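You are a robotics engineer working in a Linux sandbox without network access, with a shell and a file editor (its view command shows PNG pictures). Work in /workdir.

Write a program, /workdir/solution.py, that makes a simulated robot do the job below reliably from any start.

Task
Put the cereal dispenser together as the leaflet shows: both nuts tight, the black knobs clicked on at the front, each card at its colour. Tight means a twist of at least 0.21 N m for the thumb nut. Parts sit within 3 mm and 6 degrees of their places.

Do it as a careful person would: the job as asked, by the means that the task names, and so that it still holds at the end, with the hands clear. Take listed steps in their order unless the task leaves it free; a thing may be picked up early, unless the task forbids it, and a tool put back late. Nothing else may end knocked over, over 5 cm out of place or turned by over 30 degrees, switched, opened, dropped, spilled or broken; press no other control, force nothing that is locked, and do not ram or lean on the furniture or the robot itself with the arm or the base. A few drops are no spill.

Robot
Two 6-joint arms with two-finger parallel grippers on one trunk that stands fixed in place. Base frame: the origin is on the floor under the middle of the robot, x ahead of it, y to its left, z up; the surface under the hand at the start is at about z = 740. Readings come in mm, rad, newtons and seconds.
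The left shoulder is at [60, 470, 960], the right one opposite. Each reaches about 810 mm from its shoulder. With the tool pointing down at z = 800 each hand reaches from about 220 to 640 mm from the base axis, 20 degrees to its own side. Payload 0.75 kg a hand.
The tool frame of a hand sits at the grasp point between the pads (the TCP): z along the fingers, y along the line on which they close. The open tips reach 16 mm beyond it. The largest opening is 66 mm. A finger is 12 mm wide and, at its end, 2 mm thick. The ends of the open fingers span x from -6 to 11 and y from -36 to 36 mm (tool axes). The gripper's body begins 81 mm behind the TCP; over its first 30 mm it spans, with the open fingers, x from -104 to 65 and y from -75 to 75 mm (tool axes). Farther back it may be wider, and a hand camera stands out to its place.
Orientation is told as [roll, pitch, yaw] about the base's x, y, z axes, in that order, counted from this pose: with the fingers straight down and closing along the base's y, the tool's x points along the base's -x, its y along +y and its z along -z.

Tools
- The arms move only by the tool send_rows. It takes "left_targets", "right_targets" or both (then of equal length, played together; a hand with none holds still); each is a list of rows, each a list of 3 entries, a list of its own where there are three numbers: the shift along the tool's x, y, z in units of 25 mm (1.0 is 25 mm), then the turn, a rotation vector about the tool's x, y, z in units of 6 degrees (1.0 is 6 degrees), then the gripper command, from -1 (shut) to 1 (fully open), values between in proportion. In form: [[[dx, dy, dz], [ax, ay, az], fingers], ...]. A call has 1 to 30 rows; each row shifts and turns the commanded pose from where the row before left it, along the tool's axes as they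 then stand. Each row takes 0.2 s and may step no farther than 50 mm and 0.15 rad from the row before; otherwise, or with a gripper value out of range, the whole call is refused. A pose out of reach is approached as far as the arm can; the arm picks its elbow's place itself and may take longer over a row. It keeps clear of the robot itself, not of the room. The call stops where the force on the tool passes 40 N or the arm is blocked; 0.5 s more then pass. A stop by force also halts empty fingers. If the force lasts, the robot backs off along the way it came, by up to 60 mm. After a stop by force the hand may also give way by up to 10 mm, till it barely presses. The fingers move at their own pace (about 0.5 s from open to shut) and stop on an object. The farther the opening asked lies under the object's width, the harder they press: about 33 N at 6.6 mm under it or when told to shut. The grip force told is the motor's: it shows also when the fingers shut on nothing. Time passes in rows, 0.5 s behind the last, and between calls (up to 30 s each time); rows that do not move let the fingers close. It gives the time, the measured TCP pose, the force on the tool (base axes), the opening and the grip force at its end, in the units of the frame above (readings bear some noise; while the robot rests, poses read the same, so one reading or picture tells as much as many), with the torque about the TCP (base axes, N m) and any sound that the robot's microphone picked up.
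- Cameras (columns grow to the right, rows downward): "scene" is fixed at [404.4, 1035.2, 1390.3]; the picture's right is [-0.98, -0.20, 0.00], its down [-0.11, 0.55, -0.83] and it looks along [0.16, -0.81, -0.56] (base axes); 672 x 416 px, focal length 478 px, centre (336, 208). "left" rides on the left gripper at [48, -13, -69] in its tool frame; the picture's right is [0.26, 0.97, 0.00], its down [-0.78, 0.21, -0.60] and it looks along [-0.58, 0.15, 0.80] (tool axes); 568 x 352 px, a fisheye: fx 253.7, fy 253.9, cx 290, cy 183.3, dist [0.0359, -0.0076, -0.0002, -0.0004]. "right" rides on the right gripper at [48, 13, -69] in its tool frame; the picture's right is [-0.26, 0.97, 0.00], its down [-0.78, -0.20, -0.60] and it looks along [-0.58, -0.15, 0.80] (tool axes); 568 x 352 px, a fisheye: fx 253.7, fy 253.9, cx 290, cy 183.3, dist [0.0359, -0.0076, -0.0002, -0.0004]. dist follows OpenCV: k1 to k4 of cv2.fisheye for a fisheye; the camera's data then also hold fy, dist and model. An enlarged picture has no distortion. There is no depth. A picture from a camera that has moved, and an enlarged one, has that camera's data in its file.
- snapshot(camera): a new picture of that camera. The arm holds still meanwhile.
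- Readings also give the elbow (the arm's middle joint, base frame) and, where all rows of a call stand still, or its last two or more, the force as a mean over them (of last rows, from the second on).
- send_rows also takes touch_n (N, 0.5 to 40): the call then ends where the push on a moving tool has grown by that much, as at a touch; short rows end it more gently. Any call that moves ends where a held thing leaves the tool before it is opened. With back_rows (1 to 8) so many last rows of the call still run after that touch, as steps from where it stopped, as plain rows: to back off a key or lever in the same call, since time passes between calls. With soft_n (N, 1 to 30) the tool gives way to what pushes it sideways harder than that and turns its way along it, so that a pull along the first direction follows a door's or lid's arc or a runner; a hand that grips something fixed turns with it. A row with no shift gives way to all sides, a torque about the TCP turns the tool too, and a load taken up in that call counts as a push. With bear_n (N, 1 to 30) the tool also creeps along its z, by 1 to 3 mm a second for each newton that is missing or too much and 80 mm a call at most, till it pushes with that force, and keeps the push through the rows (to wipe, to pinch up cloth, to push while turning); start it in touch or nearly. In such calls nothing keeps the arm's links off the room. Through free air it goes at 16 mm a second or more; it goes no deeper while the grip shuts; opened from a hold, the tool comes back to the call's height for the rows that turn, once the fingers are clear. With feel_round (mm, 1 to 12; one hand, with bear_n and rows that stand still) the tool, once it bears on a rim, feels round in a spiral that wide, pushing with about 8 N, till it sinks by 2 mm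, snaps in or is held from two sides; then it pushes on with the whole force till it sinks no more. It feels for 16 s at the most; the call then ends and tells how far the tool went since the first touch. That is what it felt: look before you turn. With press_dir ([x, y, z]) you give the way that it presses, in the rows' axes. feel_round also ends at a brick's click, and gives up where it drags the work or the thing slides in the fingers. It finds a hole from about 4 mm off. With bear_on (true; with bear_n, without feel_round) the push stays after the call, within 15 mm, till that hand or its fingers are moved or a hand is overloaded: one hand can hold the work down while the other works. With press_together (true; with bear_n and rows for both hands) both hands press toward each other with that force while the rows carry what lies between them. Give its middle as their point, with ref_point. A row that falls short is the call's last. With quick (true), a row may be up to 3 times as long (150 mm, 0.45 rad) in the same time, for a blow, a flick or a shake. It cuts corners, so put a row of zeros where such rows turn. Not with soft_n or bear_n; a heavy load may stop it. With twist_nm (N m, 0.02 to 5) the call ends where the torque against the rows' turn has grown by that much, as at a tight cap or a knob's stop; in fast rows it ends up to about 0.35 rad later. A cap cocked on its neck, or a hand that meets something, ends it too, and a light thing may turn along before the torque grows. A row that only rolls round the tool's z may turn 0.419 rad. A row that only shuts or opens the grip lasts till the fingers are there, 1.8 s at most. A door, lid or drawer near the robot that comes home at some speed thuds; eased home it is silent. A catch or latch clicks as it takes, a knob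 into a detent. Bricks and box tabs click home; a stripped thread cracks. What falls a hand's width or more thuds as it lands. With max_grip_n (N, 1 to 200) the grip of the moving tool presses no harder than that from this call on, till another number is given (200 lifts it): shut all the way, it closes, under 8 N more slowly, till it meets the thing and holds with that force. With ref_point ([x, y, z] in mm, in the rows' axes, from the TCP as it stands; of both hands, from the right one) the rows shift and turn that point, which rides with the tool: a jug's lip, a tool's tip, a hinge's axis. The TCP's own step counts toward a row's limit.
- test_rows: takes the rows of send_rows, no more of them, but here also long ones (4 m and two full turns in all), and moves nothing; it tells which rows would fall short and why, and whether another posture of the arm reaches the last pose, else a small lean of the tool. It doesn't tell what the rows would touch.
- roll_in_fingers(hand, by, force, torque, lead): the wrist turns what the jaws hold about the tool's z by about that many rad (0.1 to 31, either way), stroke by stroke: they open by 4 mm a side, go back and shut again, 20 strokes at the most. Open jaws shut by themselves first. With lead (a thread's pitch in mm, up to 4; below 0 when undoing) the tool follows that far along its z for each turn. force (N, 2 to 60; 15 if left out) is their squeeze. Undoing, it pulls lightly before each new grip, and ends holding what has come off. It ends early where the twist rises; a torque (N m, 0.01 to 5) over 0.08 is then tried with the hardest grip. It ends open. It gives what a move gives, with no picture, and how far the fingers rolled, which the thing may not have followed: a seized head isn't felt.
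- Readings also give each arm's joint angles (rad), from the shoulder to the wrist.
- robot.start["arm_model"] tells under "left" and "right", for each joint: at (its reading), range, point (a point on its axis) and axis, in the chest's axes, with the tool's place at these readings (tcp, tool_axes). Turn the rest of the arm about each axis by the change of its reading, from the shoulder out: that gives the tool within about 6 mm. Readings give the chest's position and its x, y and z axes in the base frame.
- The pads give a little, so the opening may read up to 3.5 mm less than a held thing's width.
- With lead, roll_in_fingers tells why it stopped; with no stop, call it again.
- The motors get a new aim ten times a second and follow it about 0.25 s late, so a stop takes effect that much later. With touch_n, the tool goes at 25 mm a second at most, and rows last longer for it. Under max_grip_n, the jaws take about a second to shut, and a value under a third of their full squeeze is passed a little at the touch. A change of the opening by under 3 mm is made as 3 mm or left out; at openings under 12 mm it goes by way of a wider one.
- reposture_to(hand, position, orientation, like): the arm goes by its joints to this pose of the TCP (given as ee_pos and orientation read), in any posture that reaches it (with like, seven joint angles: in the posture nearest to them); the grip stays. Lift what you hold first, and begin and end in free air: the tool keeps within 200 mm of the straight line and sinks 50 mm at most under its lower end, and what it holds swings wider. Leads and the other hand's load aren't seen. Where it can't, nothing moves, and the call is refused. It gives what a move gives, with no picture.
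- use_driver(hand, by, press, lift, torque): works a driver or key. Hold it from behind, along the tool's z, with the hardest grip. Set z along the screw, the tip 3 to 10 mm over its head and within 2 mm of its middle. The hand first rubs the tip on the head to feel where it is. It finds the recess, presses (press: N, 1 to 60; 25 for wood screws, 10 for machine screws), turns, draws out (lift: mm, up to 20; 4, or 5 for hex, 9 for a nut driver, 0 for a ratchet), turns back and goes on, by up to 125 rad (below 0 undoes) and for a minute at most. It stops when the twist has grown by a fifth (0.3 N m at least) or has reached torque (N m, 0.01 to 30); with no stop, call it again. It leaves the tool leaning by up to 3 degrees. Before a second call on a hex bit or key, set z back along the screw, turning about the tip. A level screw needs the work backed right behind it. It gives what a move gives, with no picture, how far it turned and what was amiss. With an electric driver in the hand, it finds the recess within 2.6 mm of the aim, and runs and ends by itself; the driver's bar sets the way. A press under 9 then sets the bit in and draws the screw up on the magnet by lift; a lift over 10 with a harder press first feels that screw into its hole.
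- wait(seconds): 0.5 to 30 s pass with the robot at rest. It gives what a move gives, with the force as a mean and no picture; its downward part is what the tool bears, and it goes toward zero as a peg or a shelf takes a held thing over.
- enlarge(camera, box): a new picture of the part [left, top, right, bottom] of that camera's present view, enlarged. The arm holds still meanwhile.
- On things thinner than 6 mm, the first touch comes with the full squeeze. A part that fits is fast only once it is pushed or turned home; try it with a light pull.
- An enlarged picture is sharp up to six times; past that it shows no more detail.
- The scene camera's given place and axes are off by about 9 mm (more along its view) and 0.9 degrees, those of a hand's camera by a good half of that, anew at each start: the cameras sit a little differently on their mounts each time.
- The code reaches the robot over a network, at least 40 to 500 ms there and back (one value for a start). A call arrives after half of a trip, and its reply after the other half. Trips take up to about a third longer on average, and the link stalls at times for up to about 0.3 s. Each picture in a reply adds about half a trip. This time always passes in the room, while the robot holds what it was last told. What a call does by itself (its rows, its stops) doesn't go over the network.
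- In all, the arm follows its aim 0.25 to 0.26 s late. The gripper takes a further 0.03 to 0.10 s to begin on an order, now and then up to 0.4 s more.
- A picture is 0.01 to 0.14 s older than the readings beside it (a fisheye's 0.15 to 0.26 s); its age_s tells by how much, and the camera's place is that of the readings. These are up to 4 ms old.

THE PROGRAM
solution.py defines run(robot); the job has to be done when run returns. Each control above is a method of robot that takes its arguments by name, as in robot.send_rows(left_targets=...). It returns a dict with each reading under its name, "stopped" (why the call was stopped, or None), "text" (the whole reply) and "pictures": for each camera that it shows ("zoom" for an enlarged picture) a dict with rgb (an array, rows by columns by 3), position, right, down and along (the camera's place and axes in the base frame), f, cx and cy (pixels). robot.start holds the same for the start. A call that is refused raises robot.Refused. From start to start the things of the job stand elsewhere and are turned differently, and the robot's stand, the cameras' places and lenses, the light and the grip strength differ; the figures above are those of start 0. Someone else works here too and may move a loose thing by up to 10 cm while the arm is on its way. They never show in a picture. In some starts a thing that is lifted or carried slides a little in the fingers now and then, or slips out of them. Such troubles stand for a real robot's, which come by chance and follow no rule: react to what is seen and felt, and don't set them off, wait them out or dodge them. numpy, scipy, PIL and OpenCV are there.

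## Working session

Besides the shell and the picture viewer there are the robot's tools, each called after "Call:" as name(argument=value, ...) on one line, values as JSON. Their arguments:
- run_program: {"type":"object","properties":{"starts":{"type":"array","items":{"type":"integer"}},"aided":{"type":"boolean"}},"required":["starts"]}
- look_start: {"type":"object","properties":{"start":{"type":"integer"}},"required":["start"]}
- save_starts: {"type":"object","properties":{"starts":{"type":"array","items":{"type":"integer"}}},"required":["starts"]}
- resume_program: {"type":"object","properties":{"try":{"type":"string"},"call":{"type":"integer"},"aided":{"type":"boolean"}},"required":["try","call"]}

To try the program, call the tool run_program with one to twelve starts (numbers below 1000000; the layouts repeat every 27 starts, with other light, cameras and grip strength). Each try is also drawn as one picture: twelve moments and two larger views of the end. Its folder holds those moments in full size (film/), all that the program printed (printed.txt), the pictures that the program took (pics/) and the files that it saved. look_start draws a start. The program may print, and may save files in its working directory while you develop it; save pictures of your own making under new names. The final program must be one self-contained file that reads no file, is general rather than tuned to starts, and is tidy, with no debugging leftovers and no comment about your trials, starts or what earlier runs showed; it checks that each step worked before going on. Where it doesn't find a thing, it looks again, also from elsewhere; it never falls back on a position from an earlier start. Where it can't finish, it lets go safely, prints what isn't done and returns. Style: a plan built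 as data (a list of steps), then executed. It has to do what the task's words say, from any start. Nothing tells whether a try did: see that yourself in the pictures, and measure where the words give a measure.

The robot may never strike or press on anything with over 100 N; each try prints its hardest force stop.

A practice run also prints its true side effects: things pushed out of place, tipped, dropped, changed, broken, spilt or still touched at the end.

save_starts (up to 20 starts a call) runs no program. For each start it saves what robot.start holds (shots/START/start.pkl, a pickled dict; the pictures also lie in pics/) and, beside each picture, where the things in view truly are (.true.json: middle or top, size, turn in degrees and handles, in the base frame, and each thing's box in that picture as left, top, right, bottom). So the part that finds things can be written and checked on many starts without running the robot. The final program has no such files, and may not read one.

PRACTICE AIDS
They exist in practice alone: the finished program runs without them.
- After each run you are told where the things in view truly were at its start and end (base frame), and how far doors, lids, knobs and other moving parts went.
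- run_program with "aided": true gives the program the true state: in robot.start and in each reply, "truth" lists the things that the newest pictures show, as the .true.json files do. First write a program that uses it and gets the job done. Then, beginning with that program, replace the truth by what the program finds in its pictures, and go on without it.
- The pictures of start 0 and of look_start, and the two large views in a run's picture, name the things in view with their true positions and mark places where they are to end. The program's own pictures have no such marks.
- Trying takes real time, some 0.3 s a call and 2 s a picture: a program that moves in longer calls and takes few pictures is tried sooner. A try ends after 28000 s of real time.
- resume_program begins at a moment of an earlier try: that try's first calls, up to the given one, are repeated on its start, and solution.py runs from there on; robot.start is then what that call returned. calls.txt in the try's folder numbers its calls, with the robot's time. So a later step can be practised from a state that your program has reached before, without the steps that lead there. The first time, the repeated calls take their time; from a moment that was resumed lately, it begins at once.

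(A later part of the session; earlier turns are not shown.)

```bash
cd /workdir; cat src/h_looks.py src/k_stand.py
```

```text
# ------------------------------------------------------------------------------------------------
# Looking: pictures, the first survey of the table, and finding things again.
# ------------------------------------------------------------------------------------------------

WHOLE_TABLE = (200, 840, -720, 660)
# Where a hand looks from in the survey: x, y toward its own side of the parts, yaw, tilt, roll.
FIRST_LOOKS = [(310, 90, 0, 12, 0), (400, 190, -70, 8, 0)]
MORE_LOOKS = [(470, 130, -15, 22, 15), (470, 380, 5, 18, -15), (270, 360, 5, 5, 0), (520, 270, -145, 8, 0)]
SPARE_LOOKS = [(330, 230, -30, 20, 10), (430, 480, -60, 10, 0), (400, 250, 60, 10, 0), (520, 300, -10, 30, 0)]
SURVEY_HEIGHT = 1030
# Where a hand watches the other's work from: back toward the robot, toward its own side, and up.
WATCHING = [(190, 60, 130), (190, 140, 140), (170, 230, 150), (170, 300, 170), (150, 300, 230), (120, 380, 200), (180, 380, 120), (60, 400, 260)]


def snap(w, arm=None):
    name = arm.side if arm else "scene"
    return w.view(w.robot.snapshot(camera=name)["pictures"][name], arm)


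def zoom(w, arm, point, radius):
    """A view of the surroundings of the point, by the arm's camera or the scene's; None if it is hidden."""
    name = arm.side if arm else "scene"
    plain = w.view(w.robot.start["pictures"][name], arm)
    around = point + 0.5 * radius * np.vstack([np.eye(3), -np.eye(3)])
    if plain.sees(around).sum() < 2:
        return snap(w, arm) if arm else None
    half = max(1.15 * radius * plain.f / norm(point - plain.T[:3, 3]), 48 if arm else 35)
    if half > 150:
        return snap(w, arm)
    size = np.rint(2 * half * np.array([1 if arm else plain.width / plain.height, 1]))
    corner = np.clip(np.rint(plain.project(point) - size / 2), 0, [plain.width, plain.height] - size)
    box = [int(v) for v in (*corner, *(corner + size))]
    return w.view(w.robot.enlarge(camera=name, box=box)["pictures"]["zoom"], arm)


def panorama(w):
    """The scene camera's view of the whole table, pieced together from enlargements."""
    plain = snap(w)
    tile, scale = np.array([252, 156]), 8 / 3
    uv = plain.project(list(itertools.product(np.linspace(*WHOLE_TABLE[:2], 20), np.linspace(-660, 560, 30), [780])))
    uv = uv[plain.inside(uv)]
    rgb = cv2.resize(plain.rgb, None, fx=scale, fy=scale, interpolation=cv2.INTER_CUBIC)
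    first = uv.min(0) // 3 * 3
    for cell in np.unique((uv - first) // tile, axis=0):
        corner = np.minimum(first + cell * tile, ([plain.width, plain.height] - tile) // 3 * 3)
        picture = w.robot.enlarge(camera="scene", box=[int(v) for v in (*corner, *(corner + tile))])["pictures"]["zoom"]
        (u, v), (rows, columns) = np.rint(corner * scale).astype(int), picture["rgb"].shape[:2]
        patch = rgb[v:v + rows, u:u + columns]
        patch[:] = np.clip(picture["rgb"] * (patch.mean((0, 1)) / picture["rgb"].mean((0, 1))), 0, 255)
    return w.view(dict(picture, rgb=rgb, cx=picture["cx"] + u, cy=picture["cy"] + v))


def gauge_mount(w, arm):
    """Learn from the fingers' edges how the camera sits on the hand."""
    view = w.view(w.robot.enlarge(camera=arm.side, box=[170, 90, 410, 330])["pictures"]["zoom"], arm)
    view.blinds = []
    fingers = Thing(Kind("fingers", finger_edges(arm.width), 0, 1))
    fingers.parent = arm
    found = w.sight(view, [fingers], 0.6, 0.1, starts=96)
    note("fingers", arm.side, round(found.match, 2), arm.camera.local[:3, 3].round(1))  #dbg
    return found.match >= 0.6


def judge(w, views, kind, T, but=(), slack=3.0):
    """How well such a thing, standing at about T, matches the views, and its best pose.

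    The things left out of the room are the one looked for, if it is known, and those that ride on it."""
    pivot, others, options = T[:3, 3], w.bodies(but), []
    riders = [(thing.kind.shape, inv(but[0].T) @ thing.T) for thing in but[1:]]
    cov = spread(T, (slack, slack, 0.7), (0.2, 0.2, 70 * slack / kind.shape.radius if kind.period else 0), pivot)
    for P in kind.variants(T) if riders else [T]:
        found = fit(views, [(kind.shape, P)] + [(shape, P @ local) for shape, local in riders], pivot, cov, others, most=250, starts=8)
        options.append((found.match * min(1.0, found.count / 70), found.move @ P))
    match, T = max(options, key=lambda option: option[0])
    return match, right_way_round(views, kind, T, others)


def right_way_round(views, kind, T, others):
    """T, or T turned to the pose that looks nearly the same, whichever shows the marks better."""
    if not kind.shape.marks:
        return T
    poses = T, T @ (pose((0, 2 * PADDLES, 0), rz(math.pi)) if kind is WHEEL else pose(R=rz(math.pi / 2)))
    matches = [fit(views, [(kind.shape.marks_alone, P)], P[:3, 3], spread(P, 0.4, 0.3, P[:3, 3]), others,
                   most=120, starts=2).match for P in poses]
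    note("way round", kind.name, np.round(matches, 2), level=2)  #dbg
    return poses[int(matches[1] > matches[0] + 0.02)]


def taken_up(w, kind, T, but=()):
    """Whether another known thing stands where such a thing at T would."""
    return any(gap(kind.footprint(T), thing.footprint) < -max(8, kind.shape.radius / 5) for thing in w.things
               if thing not in but and thing.parent not in w.arms)


def candidates(w, floor, kind, count, but=()):
    """Likely poses of such a thing where no other stands, as (match, pose), best first."""
    found = []
    for score, T in floor.search(kind, count + 3):
        if len(found) < count and not taken_up(w, kind, T, but):
            match, T = judge(w, floor.views, kind, T, but, 1.5 * floor.cell)
            found.append((match + score, match, T))
    found.sort(key=lambda c: -c[0])
    note("candidates", kind.name, *[f"{c[0] - c[1]:.2f}/{c[1]:.2f}@{c[2][:2, 3].round()}" for c in found], level=2)  #dbg
    return [c[1:] for c in found]


def discover(w, views, kinds, least, cell):
    """Add the things of these kinds that the views show and that aren't known yet."""
    floor = Floor([w.recall(view) for view in views], WHOLE_TABLE, cell, [thing.body for thing in w.of(LEAFLET)])
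    for kind in kinds:
        if len(w.of(kind)) == kind.count:
            continue
        for match, T in candidates(w, floor, kind, kind.count + 2):
            if match >= least * kind.plain and len(w.of(kind)) < kind.count and not taken_up(w, kind, T):
                thing = w.rest(Thing(kind), T, 20, 4)
                w.anchor(max(views, key=lambda view: len(view.edge_points([thing.body], (), 700)[0])), thing, T)
                for view in views:
                    w.sight(view, [thing], 0.8 * least * kind.plain, most=300, starts=8)


def discover_leaflet(w, views):
    """Add the leaflet, which stands behind the parts and faces the robot, if the views show it."""
    best = 0.0, None
    for _, T in Floor([w.recall(view) for view in views], (560, 840, -640, 640), 4.0).search(LEAFLET, 12):
        if not taken_up(w, LEAFLET, T):
            cov = spread(T, (35, 6, 1), (0.2, 0.2, 1.5), T[:3, 3])
            found = fit(views, [(LEAFLET.shape, T)], T[:3, 3], cov, w.bodies(), most=200, starts=16)
            best = max(best, (found.match, found.move @ T), key=lambda c: c[0])
    note("leaflet", round(best[0], 2), None if best[1] is None else best[1][:2, 3])  #dbg
    if best[0] >= 0.33:
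        w.rest(Thing(LEAFLET), best[1], 3, 1)


def spot_bridge(view):
    """The bridge's best match in a view whose pose is still uncertain, and its pose there."""
    best = 0.0, None
    for _, T in Floor([view], (240, 640, -420, 420), 4.0).search(BRIDGE, 4):
        pivot = T[:3, 3]
        ray = unit(pivot - view.T[:3, 3])
        cov = spread(T, (9, 5, 1), (4, 4, 2.5), pivot) + np.pad(np.outer(ray, ray) * 18 ** 2, (0, 3))
        found = fit([view], [(BRIDGE.shape, T)], pivot, cov, starts=40)
        if found.match > best[0] and found.count > 170:
            best = found.match, found.move @ T
    return best


def register(w, view):
    """Lay a view onto the known things, then learn from each of them. Tells whether that worked."""
    things = [thing for thing in w.things if thing.kind not in (LEAFLET, HOPPER)]
    found = w.sight(view, things, 0.45, 1.5, starts=64)
    note("register", round(found.match, 2), found.count, level=2)  #dbg
    if found.match < 0.45 or found.count < 60:
        return False
    for thing in things:
        w.sight(view, [thing], 0.42, most=300, starts=8)
    return True


def survey_look(w, arm, middle, look, opening=WIDE):
    """A view from one of the survey's poses, or from as near to it as the arm reaches."""
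    x, y, yaw, tilt, roll = look
    side = -arm.sign
    T = pose((x, middle + y * side, SURVEY_HEIGHT), aimed(yaw * side * DEG, tilt * DEG) @ rx(roll * side * DEG))
    inward = (parked(arm)[:3, 3] - T[:3, 3]) / 12
    T = next(shifted(T, k * inward) for k in range(13) if k == 12 or arm.solve(shifted(T, (k - 1) * inward)) is not None)
    travel(w, arm, T, opening)
    return snap(w, arm)


def find_bearings(w, arm):
    """Look from one place after another till the bridge is seen. Gives that view and the others."""
    views = []
    for look in FIRST_LOOKS + SPARE_LOOKS + MORE_LOOKS:
        views.append(survey_look(w, arm, 0, look))
        if len(views) == 1 or not w.gauged[arm.side]:
            w.gauged[arm.side] = gauge_mount(w, arm)
        match, T = spot_bridge(w.recall(views[-1]))
        note("bridge", arm.side, round(match, 2))  #dbg
        if match >= 0.66:
            bridge = (w.of(BRIDGE) or [w.rest(Thing(BRIDGE), T, 60, 15)])[0]
            w.anchor(views[-1], bridge, min(BRIDGE.variants(T), key=lambda P: apart(P, bridge.T)[1]))
            w.sight(views[-1], [bridge])
            return views[-1], views[:-1]
    raise Trouble("the bridge was not seen")


def recalibrate(w, views):
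    """Learn everything anew from the views, now that the errors are roughly known. Gives those that fit."""
    for arm in w.arms:
        arm.nudge(np.r_[np.zeros(6), -arm.errors[6:]])
        w.admit(arm, np.r_[[0.8 * DEG] * 6, ARM_DOUBT[6:]])
    w.admit(w.scene, doubts(10, 0.6))
    for thing in w.things:
        w.rest(thing, thing.T, 3, 1)
    return [view for view in views if register(w, view)]


def survey(w):
    """Find all things, and with them the errors of the arms and the cameras."""
    w.reset()
    for arm in sorted(w.arms, key=lambda arm: arm.sign):
        travel(w, arm, parked(arm), WIDE)
    placed, others = [], [panorama(w)]
    for arm in w.arms:
        first, earlier = find_bearings(w, arm)
        placed.append(first)
        others += earlier + [survey_look(w, arm, w.of(BRIDGE)[0].T[1, 3], look) for look in FIRST_LOOKS[1:] + MORE_LOOKS]
        travel(w, arm, parked(arm), 24)
        gauge_mount(w, arm)
    others = others[1:] + others[:1]
    for least in (0.55, 0.48):
        discover(w, placed, (STAND, LID, CHUTE, FULL_RACK, WHEEL), least, 3.0)
        placed += [view for view in others if view not in placed and register(w, view)]
    discover(w, placed, (STAND, PAN, LID, CHUTE, FULL_RACK, WHEEL), 0.4, 3.0)
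    placed = recalibrate(w, placed + [view for view in others if view not in placed])
    for look in [None] + SPARE_LOOKS:
        for arm in w.arms if look else ():
            view = survey_look(w, arm, w.of(BRIDGE)[0].T[1, 3], look)
            placed += [view] if register(w, view) else []
            travel(w, arm, parked(arm))
        if not w.of(LEAFLET):
            discover_leaflet(w, placed)
        discover(w, placed, KIT, 0.34, 2.0)
        missing = [kind.name for kind in (*KIT, LEAFLET) if len(w.of(kind)) < kind.count]
        if not missing:
            break
    else:
        raise Trouble("not found: " + ", ".join(missing))
    w.table = surely_table(w)
    unpack_rack(w)
    dump_views(w, placed)  #dbg


def surely_table(w):
    """The corners of the rectangle round all things, square to the leaflet and so to the table."""
    R = w.of(LEAFLET)[0].T[:2, :2]
    corners = np.vstack([thing.footprint for thing in w.things]) @ R
    low, high = corners.min(0), corners.max(0)
    return rect(*(high - low) / 2, 0, *(high + low) / 2)[:, :2] @ R.T


def unpack_rack(w):
    """From now on, take the rack and the two cards in it as three things."""
    rack = w.of(FULL_RACK)[0]
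    rack.kind = RACK
    w.rest(rack, min(RACK.variants(rack.T), key=lambda T: -T[0, 1]), 1.5, 1.5)
    for k in (-1, 1):
        card = Thing(CARD)
        w.put(card, rack, rack.T @ pose((0, 24 * k, 5)), (0.6, 0.4, 0.2), (1, 0.2, 0.5))
        w.things.append(card)


def colour_of(w, views, thing, points):
    """The colour at these points of the thing, over all views that show them."""
    seen = [w.recall(view).colour(apply(thing.T, points), thing.body, w.bodies([thing])) for view in views if view]
    seen = [colour for colour in seen if colour is not None]
    return np.median(seen, 0) if seen else None


def observe(w, things, point, radius, cameras, **effort):
    """Learn where the things are from these arms' cameras (None: the scene's). Gives how well each matched."""
    views = [view for view in (zoom(w, arm, point, radius) for arm in cameras) if view]
    keep_case(w, things, views)  #dbg
    matches = [locate(w, thing, views, **effort) for thing in things]
    dump_views(w, views, things[0].kind.name)  #dbg
    return matches, views


def locate(w, thing, views, **effort):
    """Fit the thing to all the views at once, then learn from each. Gives how well it matched."""
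    pivot, radius, least = thing.middle, thing.kind.shape.radius, 0.33 * thing.kind.plain
    group = [thing] + w.riding(thing) * (thing.parent is None)
    floor, pushed = doubts(0.8, 0.8 / radius / DEG), (9 * ON_TABLE[0], 450 / radius * ON_TABLE[1])

    def fit_all(more, **effort):
        cov = 1.5 * w.doubt(thing, thing.parent, pivot)[0] + np.diag(floor ** 2) + more
        return fit([w.recall(view) for view in views], [t.body for t in group], pivot, cov, w.bodies(group), most=400, **effort)

    together = fit_all(0, **effort)
    if thing.parent is None and together.firm < 0.47 * thing.kind.plain:
        farther = fit_all(spread(thing.T, *pushed, pivot), starts=64)
        note("farther", thing.kind.name, round(together.firm, 2), round(farther.firm, 2), (twist_of(farther.move, pivot) * [1, 1, 1, 57, 57, 57]).round(1), level=2)  #dbg
        if farther.firm > max(least, together.firm + 0.1):
            w.loosen(thing, *pushed)
            together = farther
    if together.match >= least and together.count >= 20:
        w.learn(w.doubt(thing, thing.parent, pivot)[1], together, 2 * floor)
    fits = [w.sight(view, [thing], least, starts=8) for view in views]
    note("see", thing.kind.name, f"all {together.match:.2f} {together.firm:.2f} {(twist_of(together.move, pivot) * [1, 1, 1, 57, 57, 57]).round(1)}", *[f"{view_name(w, v)} {f.match:.2f} {f.firm:.2f}/{f.count} {(twist_of(f.move, pivot) * [1, 1, 1, 57, 57, 57]).round(1)}" for v, f in zip(views, fits)], level=2)  #dbg
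    alone = sum(found.firm * found.count for found in fits) / (10 + sum(found.count for found in fits))
    return max(alone, together.firm * (len(group) > 1)) / thing.kind.plain


def steady(w, arm, but):
    """Correct the arm's errors by the other things that its camera sees from here."""
    view = snap(w, arm)
    for thing in w.things:
        if thing not in but and thing.parent is None and thing.kind not in (LEAFLET, HOPPER, PAN):
            if norm(thing.middle - view.T[:3, 3]) < 400 and view.inside(view.project(thing.middle), 20):
                w.loosen(thing, 0.7 * ON_TABLE[0], 0.5 * ON_TABLE[1])
                found = w.sight(view, [thing], 0.5, 0.3, most=300, starts=8)
                note("steady", thing.kind.name, round(found.match, 2), found.count, (twist_of(found.move, thing.middle) * [1, 1, 1, 57, 57, 57]).round(1), level=2)  #dbg


def watch(w, arm, point, busy=None):
    """Take a free hand to where its camera sees the point, clear of where the other is to be. Tells if it could."""
    room = Room(w, arm, alone=busy is None)
    if busy is not None:
        room.expect(w.other(arm), busy)
    for back, aside, up in WATCHING:
        T = gazing(arm, point + (-back, -aside * arm.sign, up), point)
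        q = arm.solve(T)
        if q is not None and room.clear(q, WIDE, True) and room.leeway(q, WIDE) > LEEWAY + 10:
            if busy is None or route(w, arm, q, WIDE):
                travel(w, arm, T, WIDE)
                return True
    return False


def find_again(w, thing, near):
    """Search for a thing that isn't where it was, from more and more places."""
    kind, views, thing.missing = thing.kind, [], True
    near = np.array([near[0], near[1], TABLE + 10])
    arm = min(w.arms, key=lambda arm: norm(arm.shoulder - near) + 1000 * bool(arm.held))
    outward = math.atan2(*(near - arm.shoulder)[1::-1])
    for reach, turn in ((150, 0), (170, 0.9), (220, -0.9), (600, 0)):
        for back in (130, 200, 270, 340):
            T = gazing(arm, near + rz(outward + turn) @ [-back, 0, 0] + 300 * UP, near)
            if arm.solve(T) is not None:
                with contextlib.suppress(Trouble):
                    travel(w, arm, T, None if arm.held else WIDE)
                    views.append(snap(w, arm))
                break
        views += [view for view in [zoom(w, None, near, reach) if reach < 300 else panorama(w)] if view]
        window = np.clip(np.repeat(near[:2], 2) + reach * np.array([-1, 1, -1, 1]), *np.reshape(WHOLE_TABLE, (2, 2)).T.repeat(2, 1))
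        floor = Floor([w.recall(view) for view in views], window, 2.0, [t.body for t in w.of(LEAFLET)])
        for match, T in candidates(w, floor, kind, 3, [thing, *w.riding(thing)])[:1]:
            if match >= 0.38 * kind.plain:
                w.rest(thing, T, 2, 2)
                for view in views:
                    w.sight(view, [thing], 0.33 * kind.plain)
                thing.missing = False
                note("found again", kind.name, T[:2, 3].round(), round(match, 2))  #dbg
                return
    raise Trouble(f"the {kind.name} was not found again")
# ------------------------------------------------------------------------------------------------
# Bringing the stand within reach of both hands. It is too heavy to lift, so it is drawn by its posts.
# ------------------------------------------------------------------------------------------------

HOME = np.array([430.0, 0.0, -math.pi / 2])      # x, y and yaw
HOME_PLAY = np.array([14.0, 18.0, 4 * DEG])
TRAIL = 230.0       # how far behind the drawn post the stand pivots


def post_of(states, k):
    """Where a post is, for stands at (x, y, yaw), as complex numbers."""
    return states[..., 0] + 1j * states[..., 1] + np.exp(1j * states[..., 2]) * (k * POST + 1j * AXIS)


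def trailing(states, k, goals, steps):
    """The stand's (x, y, yaw) while a post is drawn straight to each goal, and the angle to the pull at first."""
    start = post_of(states, k)[..., None]
    way, share = goals[..., None] - start, np.linspace(0, 1, steps)
    first = wrap(states[..., 2:] + (k < 0) * math.pi - np.angle(way))
    yaw = states[..., 2:] + 2 * np.arctan(np.tan(first / 2) * np.exp(-np.abs(way) * share / TRAIL)) - first
    centre = start + way * share - np.exp(1j * yaw) * (k * POST + 1j * AXIS)
    return np.stack([centre.real, centre.imag, yaw], -1), np.abs(first[..., 0])


def from_home(states):
    return np.abs(np.concatenate([states[..., :2] - HOME[:2], wrap(states[..., 2:] - HOME[2])], -1)) / HOME_PLAY


class Obstacles:
    """Which things, as bits, a stand at some (x, y, yaw) would come near. Bit 0 is for the table's edge."""
    GRID, TURNS = Grid(5.0), 60

    def __init__(self, w, stand, things):
        blank = np.zeros(self.GRID.size, np.int32)
        self.bits = np.array([self.GRID.paint(blank + 1, w.table, 0)] * self.TURNS)
        margins = [np.clip(gap(stand.footprint, thing.footprint) - 8, -4, 18) for thing in things]
        edges = [np.array(side) for side in zip(w.table, np.roll(w.table, 1, 0))]
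        nearby = [(edge, -30, 1) for edge in edges] + [(t.footprint, m, 2 << k) for k, (t, m) in enumerate(zip(things, margins))]
        for turn, bits in enumerate(self.bits):
            for polygon, margin, bit in nearby:
                corners = rect(143 + margin, 65 + margin, 0) @ rz(turn * math.pi / self.TURNS).T
                bits |= self.GRID.paint(blank.copy(), (polygon[:, None] + corners[:, :2]).reshape(-1, 2), bit)

    def __call__(self, states):
        cells = self.GRID.cells(states)
        return self.bits[np.rint(states[..., 2] / math.pi * self.TURNS).astype(int) % self.TURNS, cells[..., 0], cells[..., 1]]


def plan_drags(w, stand, fixed, ruled_out):
    """Drags that bring the stand home with little to clear away: (post, states on the way, things in the way).

    The first is unlike those that are ruled out, which are given as (post, last state)."""
    things = [thing for thing in w.things if thing is not stand and thing.parent is None]
    obstacles = Obstacles(w, stand, things)
    barred = 1 + sum(2 << k for k, thing in enumerate(things) if thing in fixed)
    shoulders = np.array([complex(*arm.shoulder[:2]) for arm in w.arms])
    steps = (np.array([50, 100, 170])[:, None] * np.exp(2j * math.pi * np.arange(16) / 16)).ravel()
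    beside_home = (np.array([-8, 0, 25])[:, None] + 1j * np.array([0, -12, 12, -28, 28, -50, 50, -80, 80, -120, 120])).ravel()
    states, costs, plans = np.array([[*stand.T[:2, 3], yaw_of(stand.T)]]), np.zeros(1), [[]]
    met, best = obstacles(HOME[None]) & ~barred, (math.inf, None)
    for depth in range(9):
        options = []
        for k in (-1, 1):
            posts = post_of(states, k)[:, None]
            goals = np.hstack([posts + steps, posts * 0 + post_of(HOME, k) + beside_home])
            paths, angles = trailing(states[:, None], k, goals, 14)
            far = np.maximum(np.abs(goals[..., None] - shoulders), np.abs(posts[..., None] - shoulders)).min(-1)
            bits = np.bitwise_or.reduce(obstacles(paths[:, :, 1:]), axis=2)
            turns, lengths = np.abs(paths[:, :, -1, 2] - paths[:, :, 0, 2]), np.abs(goals - posts)
            good = (far < 705) & (bits & barred == 0) & (turns < 1.1) & (lengths > 8) & ((angles < 2.0) | (lengths < 40))
            for post, state in ruled_out if depth == 0 else ():
                good &= (post != k) | (np.abs(np.angle((goals - posts) * np.conj(post_of(state, k) - posts))) > 0.6)
            cost = costs[:, None] + 1 + lengths / 400 + np.maximum(0, far - 640) / 100 + np.maximum(0, angles - 1.7)
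            options.append((np.nonzero(good)[0], np.full(good.sum(), k), paths[good], bits[good], cost[good]))
        source, post, paths, bits, cost = (np.concatenate(column) for column in zip(*options))
        ends, met_now = paths[:, -1], met[source] | bits
        total = cost + 2.0 * np.bitwise_count(met_now)
        miss = from_home(ends).max(1)
        left = sum(np.abs(post_of(ends, k) - post_of(HOME, k)) for k in (-1, 1)) / 150 + np.abs(wrap(ends[:, 2] - HOME[2]))
        order = np.argsort(total + np.where(miss < 0.75, 0.3 * miss, 1 + left))
        order = order[np.sort(np.unique(np.rint(ends[order] / [14, 14, 0.1]), axis=0, return_index=True)[1])][:300]
        plans = [plans[source[i]] + [(post[i], paths[i], bits[i])] for i in order]
        states, costs, met = ends[order], cost[order], met_now[order]
        arrived = [(total[i] + 0.3 * miss[i], plan) for i, plan in zip(order, plans) if miss[i] < 0.75]
        best = min([best] + arrived, key=lambda option: option[0])
        if not len(order) or total[order].min() + 1 > best[0]:
            break
    if best[1] is None:
        raise Trouble("no way was found to bring the stand within reach")
    return [(k, path, [thing for i, thing in enumerate(things) if bits & (2 << i)]) for k, path, bits in best[1]]


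def way_to_drag(w, stand, k, states, gone=()):
    """How a hand can draw the stand by a post through these (x, y, yaw), or some: (arm, grip, path), or None."""
    poses, options = [on_table(*state) for state in states], []
    rooms = {arm: Room(w, arm, gone=[stand, *gone], alone=True) for arm in w.arms}
    for cost, arm, grip in each_hold(w, stand, gone):
        if apply(grip.pose, PAD)[0] * k > 0:
            path = [arm.solve(shifted(T @ grip.pose, 2 * UP)) for T in poses]
            count = next((i for i, q in enumerate(path) if q is None or np.abs(q - path[max(0, i - 1)]).max() > 0.5
                          or (i % 2 and not rooms[arm].clear(q, grip.opening))), len(path))
            last = taking(arm, poses[count - 1], grip) if count > 3 else None
            if last is not None:
                ends = [T @ grip.pose for T in (poses[0], poses[count - 1])]
                across = unit(ends[1][:3, 3] - ends[0][:3, 3]) @ ends[0][:3, 1]      # a pull along the fingers may slip
                options.append((cost + last + len(path) - count - 3 * abs(across), arm, grip, path[:count]))
    return cheapest(options)[0][1:] if options else None


def make_way(w, stand, k, states, swept):
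    """Set aside a thing that keeps the hands from this drag. Tells whether that could be done."""
    for thing in loose_near(w, stand, 200):
        if way := way_to_drag(w, stand, k, states, [thing]):
            points = np.vstack([part for q in way[2] for part in Room(w, way[0]).points(q, WIDE)])
            if set_aside(w, thing, [*swept, points[points[:, 2] < TABLE + TALLEST + 10, :2]]):
                return True
    return False


def drag(w, stand, arm, grip, path):
    """Take hold of a post and draw the stand along the path."""
    make_room(w, arm, path[::3] + path[-1:])
    approach(w, arm, stand, grip)
    note("drag", arm.side, len(path), grip.tilt, arm.tool(path[0])[:2, 3].round(), arm.tool(path[-1])[:2, 3].round())  #dbg
    length = apart(arm.tool(path[0]), arm.tool(path[-1]))[0]
    lag = np.zeros(3)
    for piece in np.array_split(path[1:], min(len(path) - 1, 1 + length // 30)) + [path[-1:]]:
        ahead = [arm.solve(shifted(arm.tool(q), lag)) for q in piece]
        if any(q is None for q in ahead) or arm.follow(ahead, 50, learn=False, start=arm.goal) or not holding(arm, grip):
            break
        lag = np.clip(lag + 0.8 * (arm.tool(piece[-1]) - arm.T)[:3, 3] * [1, 1, 0], -25, 25)
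        note("  dragging", (twist_of(arm.T @ inv(arm.tool(piece[-1])), arm.T[:3, 3]) * [1, 1, 1, 57, 57, 57]).round(1), lag.round(), arm.force, arm.width)  #dbg
    slipped = 0.0 if holding(arm, grip) else 35.0
    arm.follow([arm.q], 30, learn=False, start=arm.goal)
    T = arm.T @ inv(grip.pose)
    T = blend(T, stand.T, min(0.7, slipped / (1 + apart(T, stand.T)[0])))
    arm.grip(grip.opening)
    note("  let go", (twist_of(arm.T @ inv(T @ grip.pose), arm.T[:3, 3]) * [1, 1, 1, 57, 57, 57]).round(1))  #dbg
    w.rest(stand, T, 6 + slipped / 3, 0.5)
    w.loosen(stand, 0, 5 * ON_TABLE[1], stand.T @ pose(apply(grip.pose, PAD) * [1, 1, 0]))
    slide(arm, shifted(arm.T, grip.lift * UP), 80, learn=False)
    if observe(w, [stand], stand.middle, 190, [None, arm], starts=64)[0][0] < 0.45:
        find_again(w, stand, stand.middle)
    note("dragged to", stand.T[:2, 3], round(yaw_of(stand.T) / DEG, 1), "hand said", T[:2, 3], round(yaw_of(T) / DEG, 1))  #dbg


def bring_stand(w):
    stand = w.of(STAND)[0]
    fixed, ruled_out = w.of(LEAFLET) + w.of(RACK), []
    for _ in range(40):
        held = [arm.held for arm in w.arms if arm.held]
        if from_home(np.array([*stand.T[:2, 3], yaw_of(stand.T)])).max() < 1:
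            return
        drags = plan_drags(w, stand, fixed, ruled_out)
        note("drags", *[(int(k), (path[-1] * [1, 1, 57]).round(), [t.kind.name for t in things]) for k, path, things in drags])  #dbg
        k, states, in_the_way = drags[0]
        swept = [[apply(on_table(*state), rect(143 + more, 65 + more, 0))[:, :2] for _, path, _ in drags for state in path[1:]]
                 for more in (15, 8)]
        if held or in_the_way:
            thing = max(held or in_the_way, key=lambda thing: thing.kind.shape.radius)
            if not (free_up(w, thing, swept[0]) and any(set_aside(w, thing, polygons) for polygons in swept)):
                fixed = fixed + [thing]
        elif way := way_to_drag(w, stand, k, states):
            drag(w, stand, *way)
            ruled_out = []
        elif not make_way(w, stand, k, states, swept[0]):
            ruled_out.append((k, states[-1]))
    raise Trouble("the stand didn't get to its place")
```

```bash
cd /workdir; cat dev/lg dev/sl; ls runs/031_start20 | head -80 | tr '\n' ' '; echo; grep -n "STEP 15" runs/031_start20/log.txt; wc -l runs/031_start2[01]/log.txt
```

```text
#!/bin/bash
# lg RUN [pattern]
for d in /workdir/runs/$1*; do echo "== $(basename $d)"; grep -v '\] \. \|CREEP' $d/log.txt | grep -E "${2:-.}" | sed -E 's/ +/ /g; s/\[ /[/g; s/np\.float64//g; s/array//g; s/ [0-9]+w\]/]/' | cut -c1-${W:-170}; done
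#!/bin/bash
# sl DIR FROM TO [all]  : log lines with call numbers in [FROM, TO]
awk -v a=$2 -v b=$3 '{n=substr($1,2)+0; if(n>=a&&n<=b) print}' /workdir/runs/$1/log.txt | grep -v CREEP | if [ -z "$4" ]; then grep -v '\] \. '; else grep -vE "${X:-\. poise|\. twist}"; fi | sed -E 's/ +/ /g; s/\[ /[/g; s/np\.float64//g; s/array//g; s/ [0-9]+w\]/]/' | cut -c1-${W:-170}
calls.txt case_0049.pkl case_0057.pkl case_0059.pkl case_0065.pkl case_0070.pkl case_0077.pkl case_0079.pkl case_0085.pkl case_0089.pkl case_0096.pkl case_0098.pkl case_0104.pkl case_0109.pkl case_0128.pkl case_0133.pkl case_0141.pkl case_0143.pkl case_0149.pkl case_0153.pkl case_0167.pkl case_0170.pkl case_0179.pkl case_0181.pkl case_0187.pkl case_0192.pkl case_0208.pkl case_0213.pkl case_0230.pkl case_0234.pkl case_0241.pkl case_0243.pkl case_0248.pkl case_0254.pkl case_0268.pkl case_0272.pkl case_0281.pkl case_0287.pkl case_0291.pkl case_0300.pkl case_0305.pkl case_0310.pkl case_0314.pkl case_0319.pkl case_0329.pkl case_0335.pkl case_0339.pkl case_0358.pkl case_0363.pkl case_0366.pkl case_0375.pkl case_0379.pkl case_0382.pkl case_0393.pkl case_0397.pkl case_0403.pkl case_0411.pkl case_0416.pkl case_0420.pkl case_0433.pkl case_0438.pkl case_0442.pkl case_0449.pkl case_0453.pkl case_0456.pkl case_0467.pkl case_0471.pkl case_0476.pkl case_0485.pkl case_0489.pkl case_0492.pkl case_0509.pkl case_0512.pkl case_0530.pkl case_0541.pkl case_0545.pkl case_0547.pkl case_0551.pkl case_0561.pkl case_0572.pkl 
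875:[927 1310s 1366w] STEP 15 first knob clicked on
   898 runs/031_start20/log.txt
   372 runs/031_start21/log.txt
  1270 total
```

```bash
cd /workdir; W=230 dev/sl 031_start20 905 960 1
```

```text
[906 1290s] . farther stand 0.38 0.37 [-0.4 -0.3 -0. 0.1 -0. -0.3]
[906 1290s] . see stand all 0.47 0.38 [-0.5 -0.3 0. 0.1 -0. -0.3] left 0.69 0.66/149 [0. -0.6 0.1 -0. -0. -0. ] sceneZ 0.62 0.61/202 [-0.5 0.4 -0. 0. -0. -0.1] rightZ 0.71 0.67/135 [0.1 -0.3 -0. -0. -0. -0.1]
[906 1290s] . see chute all 0.10 0.08 [-0.8 0.6 0.3 -0.2 0.1 -0.2] left 0.11 0.06/247 [-0.1 0.1 -0.2 0. -0. -0. ] sceneZ 0.03 0.01/248 [-0.6 -0.2 -0.1 0.1 0.1 -0.2] rightZ 0.08 0.06/366 [0.2 0.8 0.5 -0.1 0. 0. ]
[906 1290s] . see wheel all 0.14 0.08 [3. -0. -3.3 -8. -2.2 1.1] left 0.09 0.07/74 [2. 3. -1.2 -8.1 1.8 -0.8] sceneZ 0.35 0.26/237 [-13.3 -0.6 0.5 56.8 -3.6 3.7] rightZ 0.04 0.01/195 [-0.4 -2.2 1.8 0.5 -0. -0.7]
[906 1290s] placed wheel [-3.03 -12.24 -9.16 5.9 0. 3.6 ] 0.13
[909 1290s] . farther stand 0.39 0.38 [0.1 0.1 -0. 0.1 -0. 0. ]
[909 1290s] . see stand all 0.47 0.39 [0.1 0.1 -0. 0.1 -0. 0. ] left 0.68 0.65/150 [0.1 -0.2 -0.1 0. -0. 0. ] sceneZ 0.61 0.61/194 [-0.1 0.3 -0. 0. -0. -0. ] rightZ 0.73 0.70/135 [0. -0.1 -0. -0. -0. -0. ]
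[909 1290s] . see chute all 0.08 0.08 [-0.6 0.6 0.6 -0.2 0.1 -0.5] left 0.09 0.05/246 [-0. 0.2 -0.2 -0. -0. -0.1] sceneZ 0.03 0.00/247 [-0.6 -0. -0.1 0. 0. -0.2] rightZ 0.08 0.06/374 [-0. 0.8 0.4 -0.1 0. 0.1]
[909 1290s] . see wheel all 0.11 0.08 [2.3 -1.4 -3.9 -17.9 1.1 2.1] left 0.15 0.09/62 [-1.2 6.7 -3.8 -21.4 -1.2 -0.6] sceneZ 0.35 0.26/236 [-13.4 -0.7 0.8 0.2 -6.7 0.6] rightZ 0.06 0.05/237 [-0.6 -0.1 1.8 -0.8 -0.2 -0. ]
[909 1290s] placed wheel [0.18 -13.11 -0.11 6.52 -0. 0.65] 0.14
[912 1296s] . candidates wheel
[914 1300s] . candidates wheel
[917 1306s] . candidates wheel
[927 1310s] . way round wheel [0.45 0. ]
[927 1310s] . way round wheel [0. 0.36]
[927 1310s] . candidates wheel 0.21/0.27@[249. 273.] 0.21/0.26@[249. 278.]
[927 1310s] STEP 15 first knob clicked on
[927 1310s] ways knob 74 (0.1, 'left', 0, ([416., -60.])) None
[932 1319s] . farther knob 0.08 0.14 [-11.4 -20.5 0.3 -0.5 0.1 3.5]
[932 1319s] . see knob all 0.11 0.08 [-1.1 -1.7 -0.1 -0.1 0.6 -0.5] leftZ 0.12 0.10/585 [-0.3 -1.5 0.2 -0. -0.2 0. ] sceneZ 0.15 0.12/79 [0. 2.2 0. -0. -0. -0. ]
[935 1322s] . candidates knob 0.30/0.42@[572. 380.] 0.23/0.16@[653. 502.] 0.17/0.12@[611. 416.]
[935 1322s] found again knob [572. 380.] 0.42
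[935 1322s] TROUBLE first knob clicked on the knob has been moved
[937 1325s] ways knob 73 (0.1, 'left', 0, ([416., -60.])) None
[939 1330s] CALL send_rows stopped in row 6 (left hand): the force on the tool passed its limit at 42 N (the readings are from after the stop); the commanded pose is now the measured one | left joints allow a turn about the tool's
[939 1330s] TROUBLE first knob clicked on the left arm stopped: stopped in row 6 (left hand): the force on the tool passed its limit at 42 N (the readings are from after the stop); the commanded pose is now the measured one
[941 1332s] ways knob 73 (0.1, 'left', 0, ([416., -60.])) None
[944 1338s] CALL send_rows stopped in row 9 (left hand): the force on the tool passed its limit at 46 N (the readings are from after the stop); the commanded pose is now the measured one | left joints allow a turn about the tool's
[944 1338s] TROUBLE first knob clicked on the left arm stopped: stopped in row 9 (left hand): the force on the tool passed its limit at 46 N (the readings are from after the stop); the commanded pose is now the measured one
[946 1341s] ways knob 73 (0.1, 'left', 0, ([416., -60.])) None
[949 1347s] CALL send_rows stopped in row 9 (left hand): the force on the tool passed its limit at 44 N (the readings are from after the stop); the commanded pose is now the measured one | left joints allow a turn about the tool's
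[949 1347s] TROUBLE first knob clicked on the left arm stopped: stopped in row 9 (left hand): the force on the tool passed its limit at 44 N (the readings are from after the stop); the commanded pose is now the measured one
[951 1349s] ways knob 73 (0.1, 'left', 0, ([416., -60.])) None
[954 1355s] CALL send_rows stopped in row 10 (left hand): the force on the tool passed its limit at 43 N (the readings are from after the stop); the commanded pose is now the measured one | left joints allow a turn about the tool'
[954 1355s] TROUBLE first knob clicked on the left arm stopped: stopped in row 10 (left hand): the force on the tool passed its limit at 43 N (the readings are from after the stop); the commanded pose is now the measured one
[956 1358s] ways knob 73 (0.1, 'left', 0, ([416., -60.])) None
[959 1364s] CALL send_rows stopped in row 10 (left hand): the force on the tool passed its limit at 43 N (the readings are from after the stop); the commanded pose is now the measured one | left joints allow a turn about the tool'
[959 1364s] TROUBLE first knob clicked on the left arm stopped: stopped in row 10 (left hand): the force on the tool passed its limit at 43 N (the readings are from after the stop); the commanded pose is now the measured one
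[959 1364s] FAILED 15 first knob clicked on
[959 1364s] END bri[449,0,105,93] sta[429,-2,0,-87] lid[323,268,0,0] lid[655,-593,0,4] chu[447,58,93,92] chu[452,-59,93,93] rac[479,-538,0,-76] whe[443,-63,128,-87] pan[450,-1,7,93] whe[437,58,128,-88] lea[702,202,0,-89] hop[618,6
```

View /workdir/runs/031_start20/film.png

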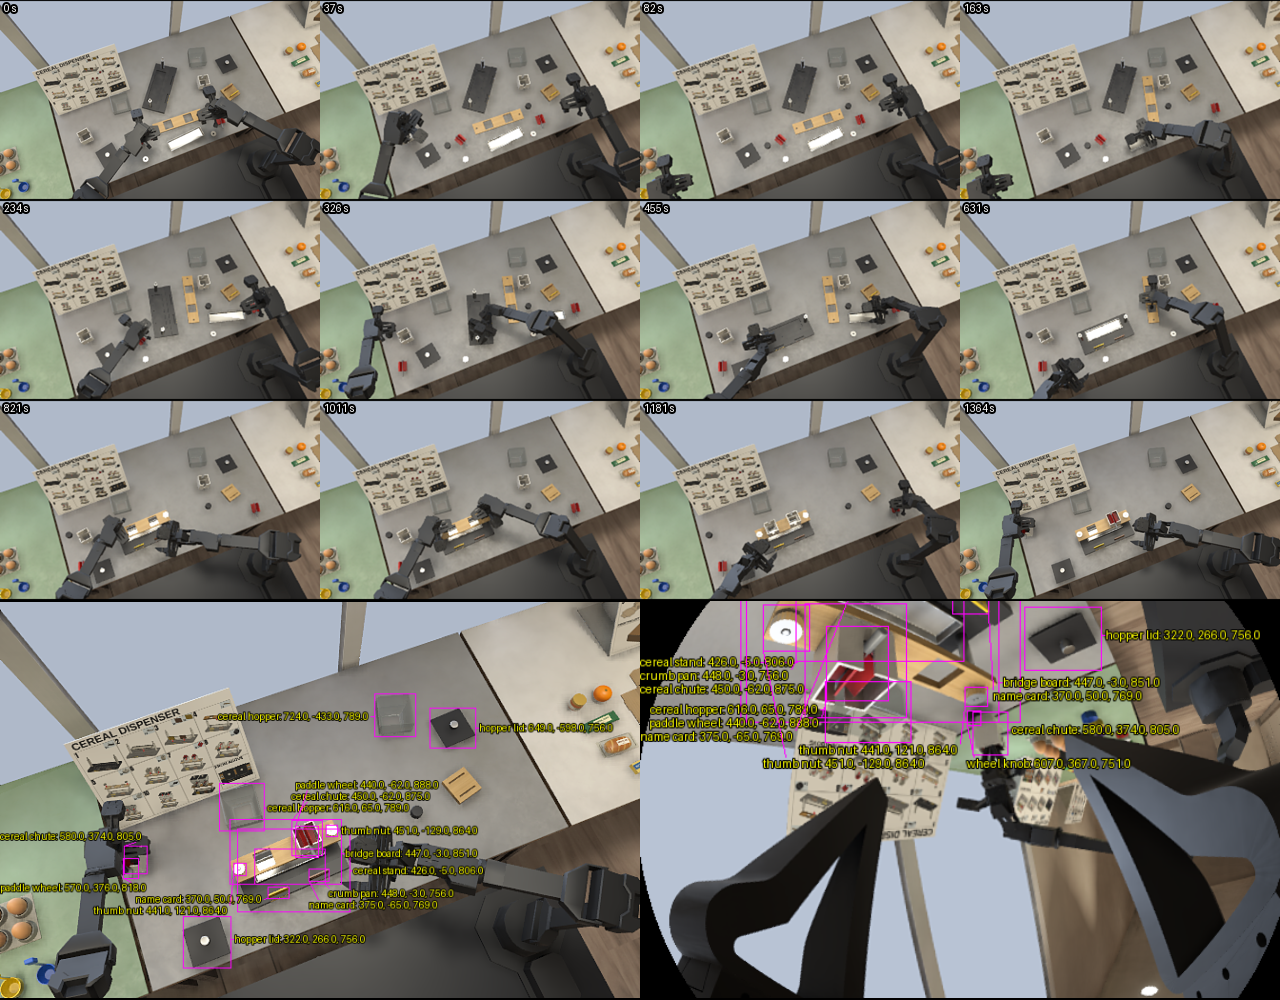

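```bash
cd /workdir; W=200 dev/sl 031_start20 862 904 ; sed -n '895,906p' runs/031_start20/calls.txt | cut -c1-250; grep -n "WHEEL\|def wheel\|def chute\|CHUTE =" -A0 src/c_parts.py; sed -n '/^def chute_shape/,/^def knob_shape/p' src/c_parts.py
```

```text
[868 1241s] gripped wheel left tilt 10 miss 2.1 width 23.5 of 24.6 33.0
[870 1242s] in hand wheel [-2.3 -0.2 -1.1 -1.4 -0.7 0.4] [0.49]
[875 1256s] in hand wheel [-2.5 -0.2 -1.2 -1.2 -0.4 0.1] [0.69 0.69 0.53]
[875 1256s] check fit wheel [-6.21 6.48 72.91 1.52 0. 1.69]
[878 1259s] in hand wheel [-2.5 -0.2 -1.1 -1.2 -0.4 0.1] [0.68 0.65 0.51]
[878 1259s] check fit wheel [-1.64 1.93 57.34 0.42 0. 0.97]
[884 1266s] poised [0. 0.] 2.3 [-1.66 1.52 53.87 0.43 -0. 0.18]
[885 1268s] lowered [-2.1 2.72 49.12 0.31 0. 0.24] [-10.1 10.9 0.1]
[886 1269s] lowered [-2.19 2.82 49.12 0.31 0. 0.25] [-4.2 4.2 3.9]
[888 1271s] poised [-0.44 0.41] 0.3 [-0.3 0.19 54.87 0.55 -0. 0.15]
[889 1272s] lowered [-0.47 0.61 45.12 0.08 -0. 0.15] [2.6 -4.5 5.3]
[890 1274s] sink 38.1 [-1.56 -0.16 33.69 -0.1 0. -0.08] [5.9 -7.5 5.3]
[891 1275s] sink 26.7 [-0.66 0.11 26.34 -0.22 0. 0.21] [1.8 -2. 5.4]
[892 1276s] sink 19.3 [-0.5 -0.99 17.9 -0.24 -0. 0.35] [17.6 -20.7 2.2]
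[893 1278s] sink 10.9 [-0.86 1.82 9.86 0.36 0. 0.13] [3.2 -4.3 5.6]
[894 1279s] sink 2.9 [0.06 -0.3 0.53 -0.32 0. -0.21] [-4.7 3.5 0.8]
[895 1281s] sink -3.0 [0.25 1. 0.67 0.42 -0. 0.2 ] [14.1 -18.2 5. ]
[896 1282s] sink -3.0 [0.44 1.3 0.45 0.27 -0. 0.07] [-3.7 3.4 8.3]
[898 1282s] in hand wheel [-1.8 -0.2 -1.7 -1.2 -1.1 0.3] [0.71 0.65 0.46]
[898 1282s] check fit wheel [0.29 -0.21 0.79 0.93 -0. -0.27]
[902 1286s] placed wheel [-3.13 1.21 -1.6 -0.62 -0. 0.5 ] 0.16
895 1280.7 s send_rows
896 1282.1 s send_rows
897 1282.1 s snapshot
898 1282.2 s enlarge
899 1283.9 s send_rows
900 1285.9 s send_rows
901 1285.9 s snapshot
902 1286.0 s enlarge
903 1289.9 s send_rows
904 1290.0 s snapshot
905 1290.1 s enlarge
906 1290.2 s enlarge
92:def chute_shape():
--
116:def wheel_shape():
--
208:CHUTE = Kind("chute", chute_shape(), math.pi, 2)
209:WHEEL = Kind("wheel", wheel_shape(), 2 * math.pi, 2)
--
214:KIT = STAND, BRIDGE, PAN, LID, CHUTE, FULL_RACK, WHEEL, HOPPER, KNOB, NUT
def chute_shape():
    s = Shape()
    for k in (-1, 1):
        for r in (29, 26):
            top = [((k * r, -r, 84), (k * r, r, 84))] + [((m * 5.5, k * r, 84), (m * r, k * r, 84)) for m in (-1, 1)]
            slot = [((m * 5.5, k * r, 84), (m * 5.5, k * r, 50)) for m in (-1, 1)]
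            slot.append(((-5.5, k * r, 50), (5.5, k * r, 50)))
            s.edges += top + slot
            s.outline += top
            s.marks += slot + [((k * r, -4, 84), (k * r, 4, 84))]
        s.block(k * 26, k * 29, -29, 29, 24, 84)
        s.block(-29, 29, k * 26, k * 29, 24, 50)
        for m in (-1, 1):
            s.block(m * 5.5, m * 29, k * 26, k * 29, 24, 84)
            s.line((m * 5.5, k * 26, 84), (m * 5.5, k * 29, 84))
    s.loop(rect(28.8, 28.8, 24))
    s.loop(rect(29, 29, 27.8))
    s.loop(rect(20.2, 20.2, 0))
    s.sides(rect(29, 29, 24), rect(29, 29, 84))
    s.solid(rect(20.2, 20.2, 0), rect(22.5, 22.5, 12), rect(22.5, 22.5, 24))
    s.block(-29, 29, -29, 29, 24, 28)
    return s


def wheel_shape():
    s = Shape()
    for a, b in ((-40.5, -14.5), (33.2, 40.5)):
        s.rod((0, a, 20), (0, b, 20), 5)
    for y in (-40.5, 40.5):
        s.ring((0, y, 20), 4.6, FORWARD)
    for k in range(6):
        T = pose((0, 0, 20), ry(k * math.pi / 3))
        faces = [apply(T, [(5, -14.5, t), (22.4, -14.5, t), (22.4, 33.2, t), (5, 33.2, t)]) for t in (-1.3, 1.3)]
        for face in faces:
            s.sides(face[:-1], face[1:])
        s.solid(*faces, apply(T, [(0, -14.5, 0), (0, 33.2, 0)]))
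    for k in (-1, 1):
        corners = [(k * 5, -14.5, 20), (k * 22.4, -14.5, 20), (k * 22.4, 33.2, 20), (k * 5, 33.2, 20)]
        s.outline += list(zip(corners, corners[1:]))
        s.outline += [((k * 5, -40, 20), (k * 5, -14.5, 20)), ((k * 11.2, -14.5, 39), (k * 11.2, 33.2, 39))]
        s.marks += [((k * 4.8, -40, 21.5), (k * 4.8, -24, 21.5)), ((k * 3.5, -40.5, 23.5), (0, -40.5, 24.8))]
    return s


def knob_shape():
```

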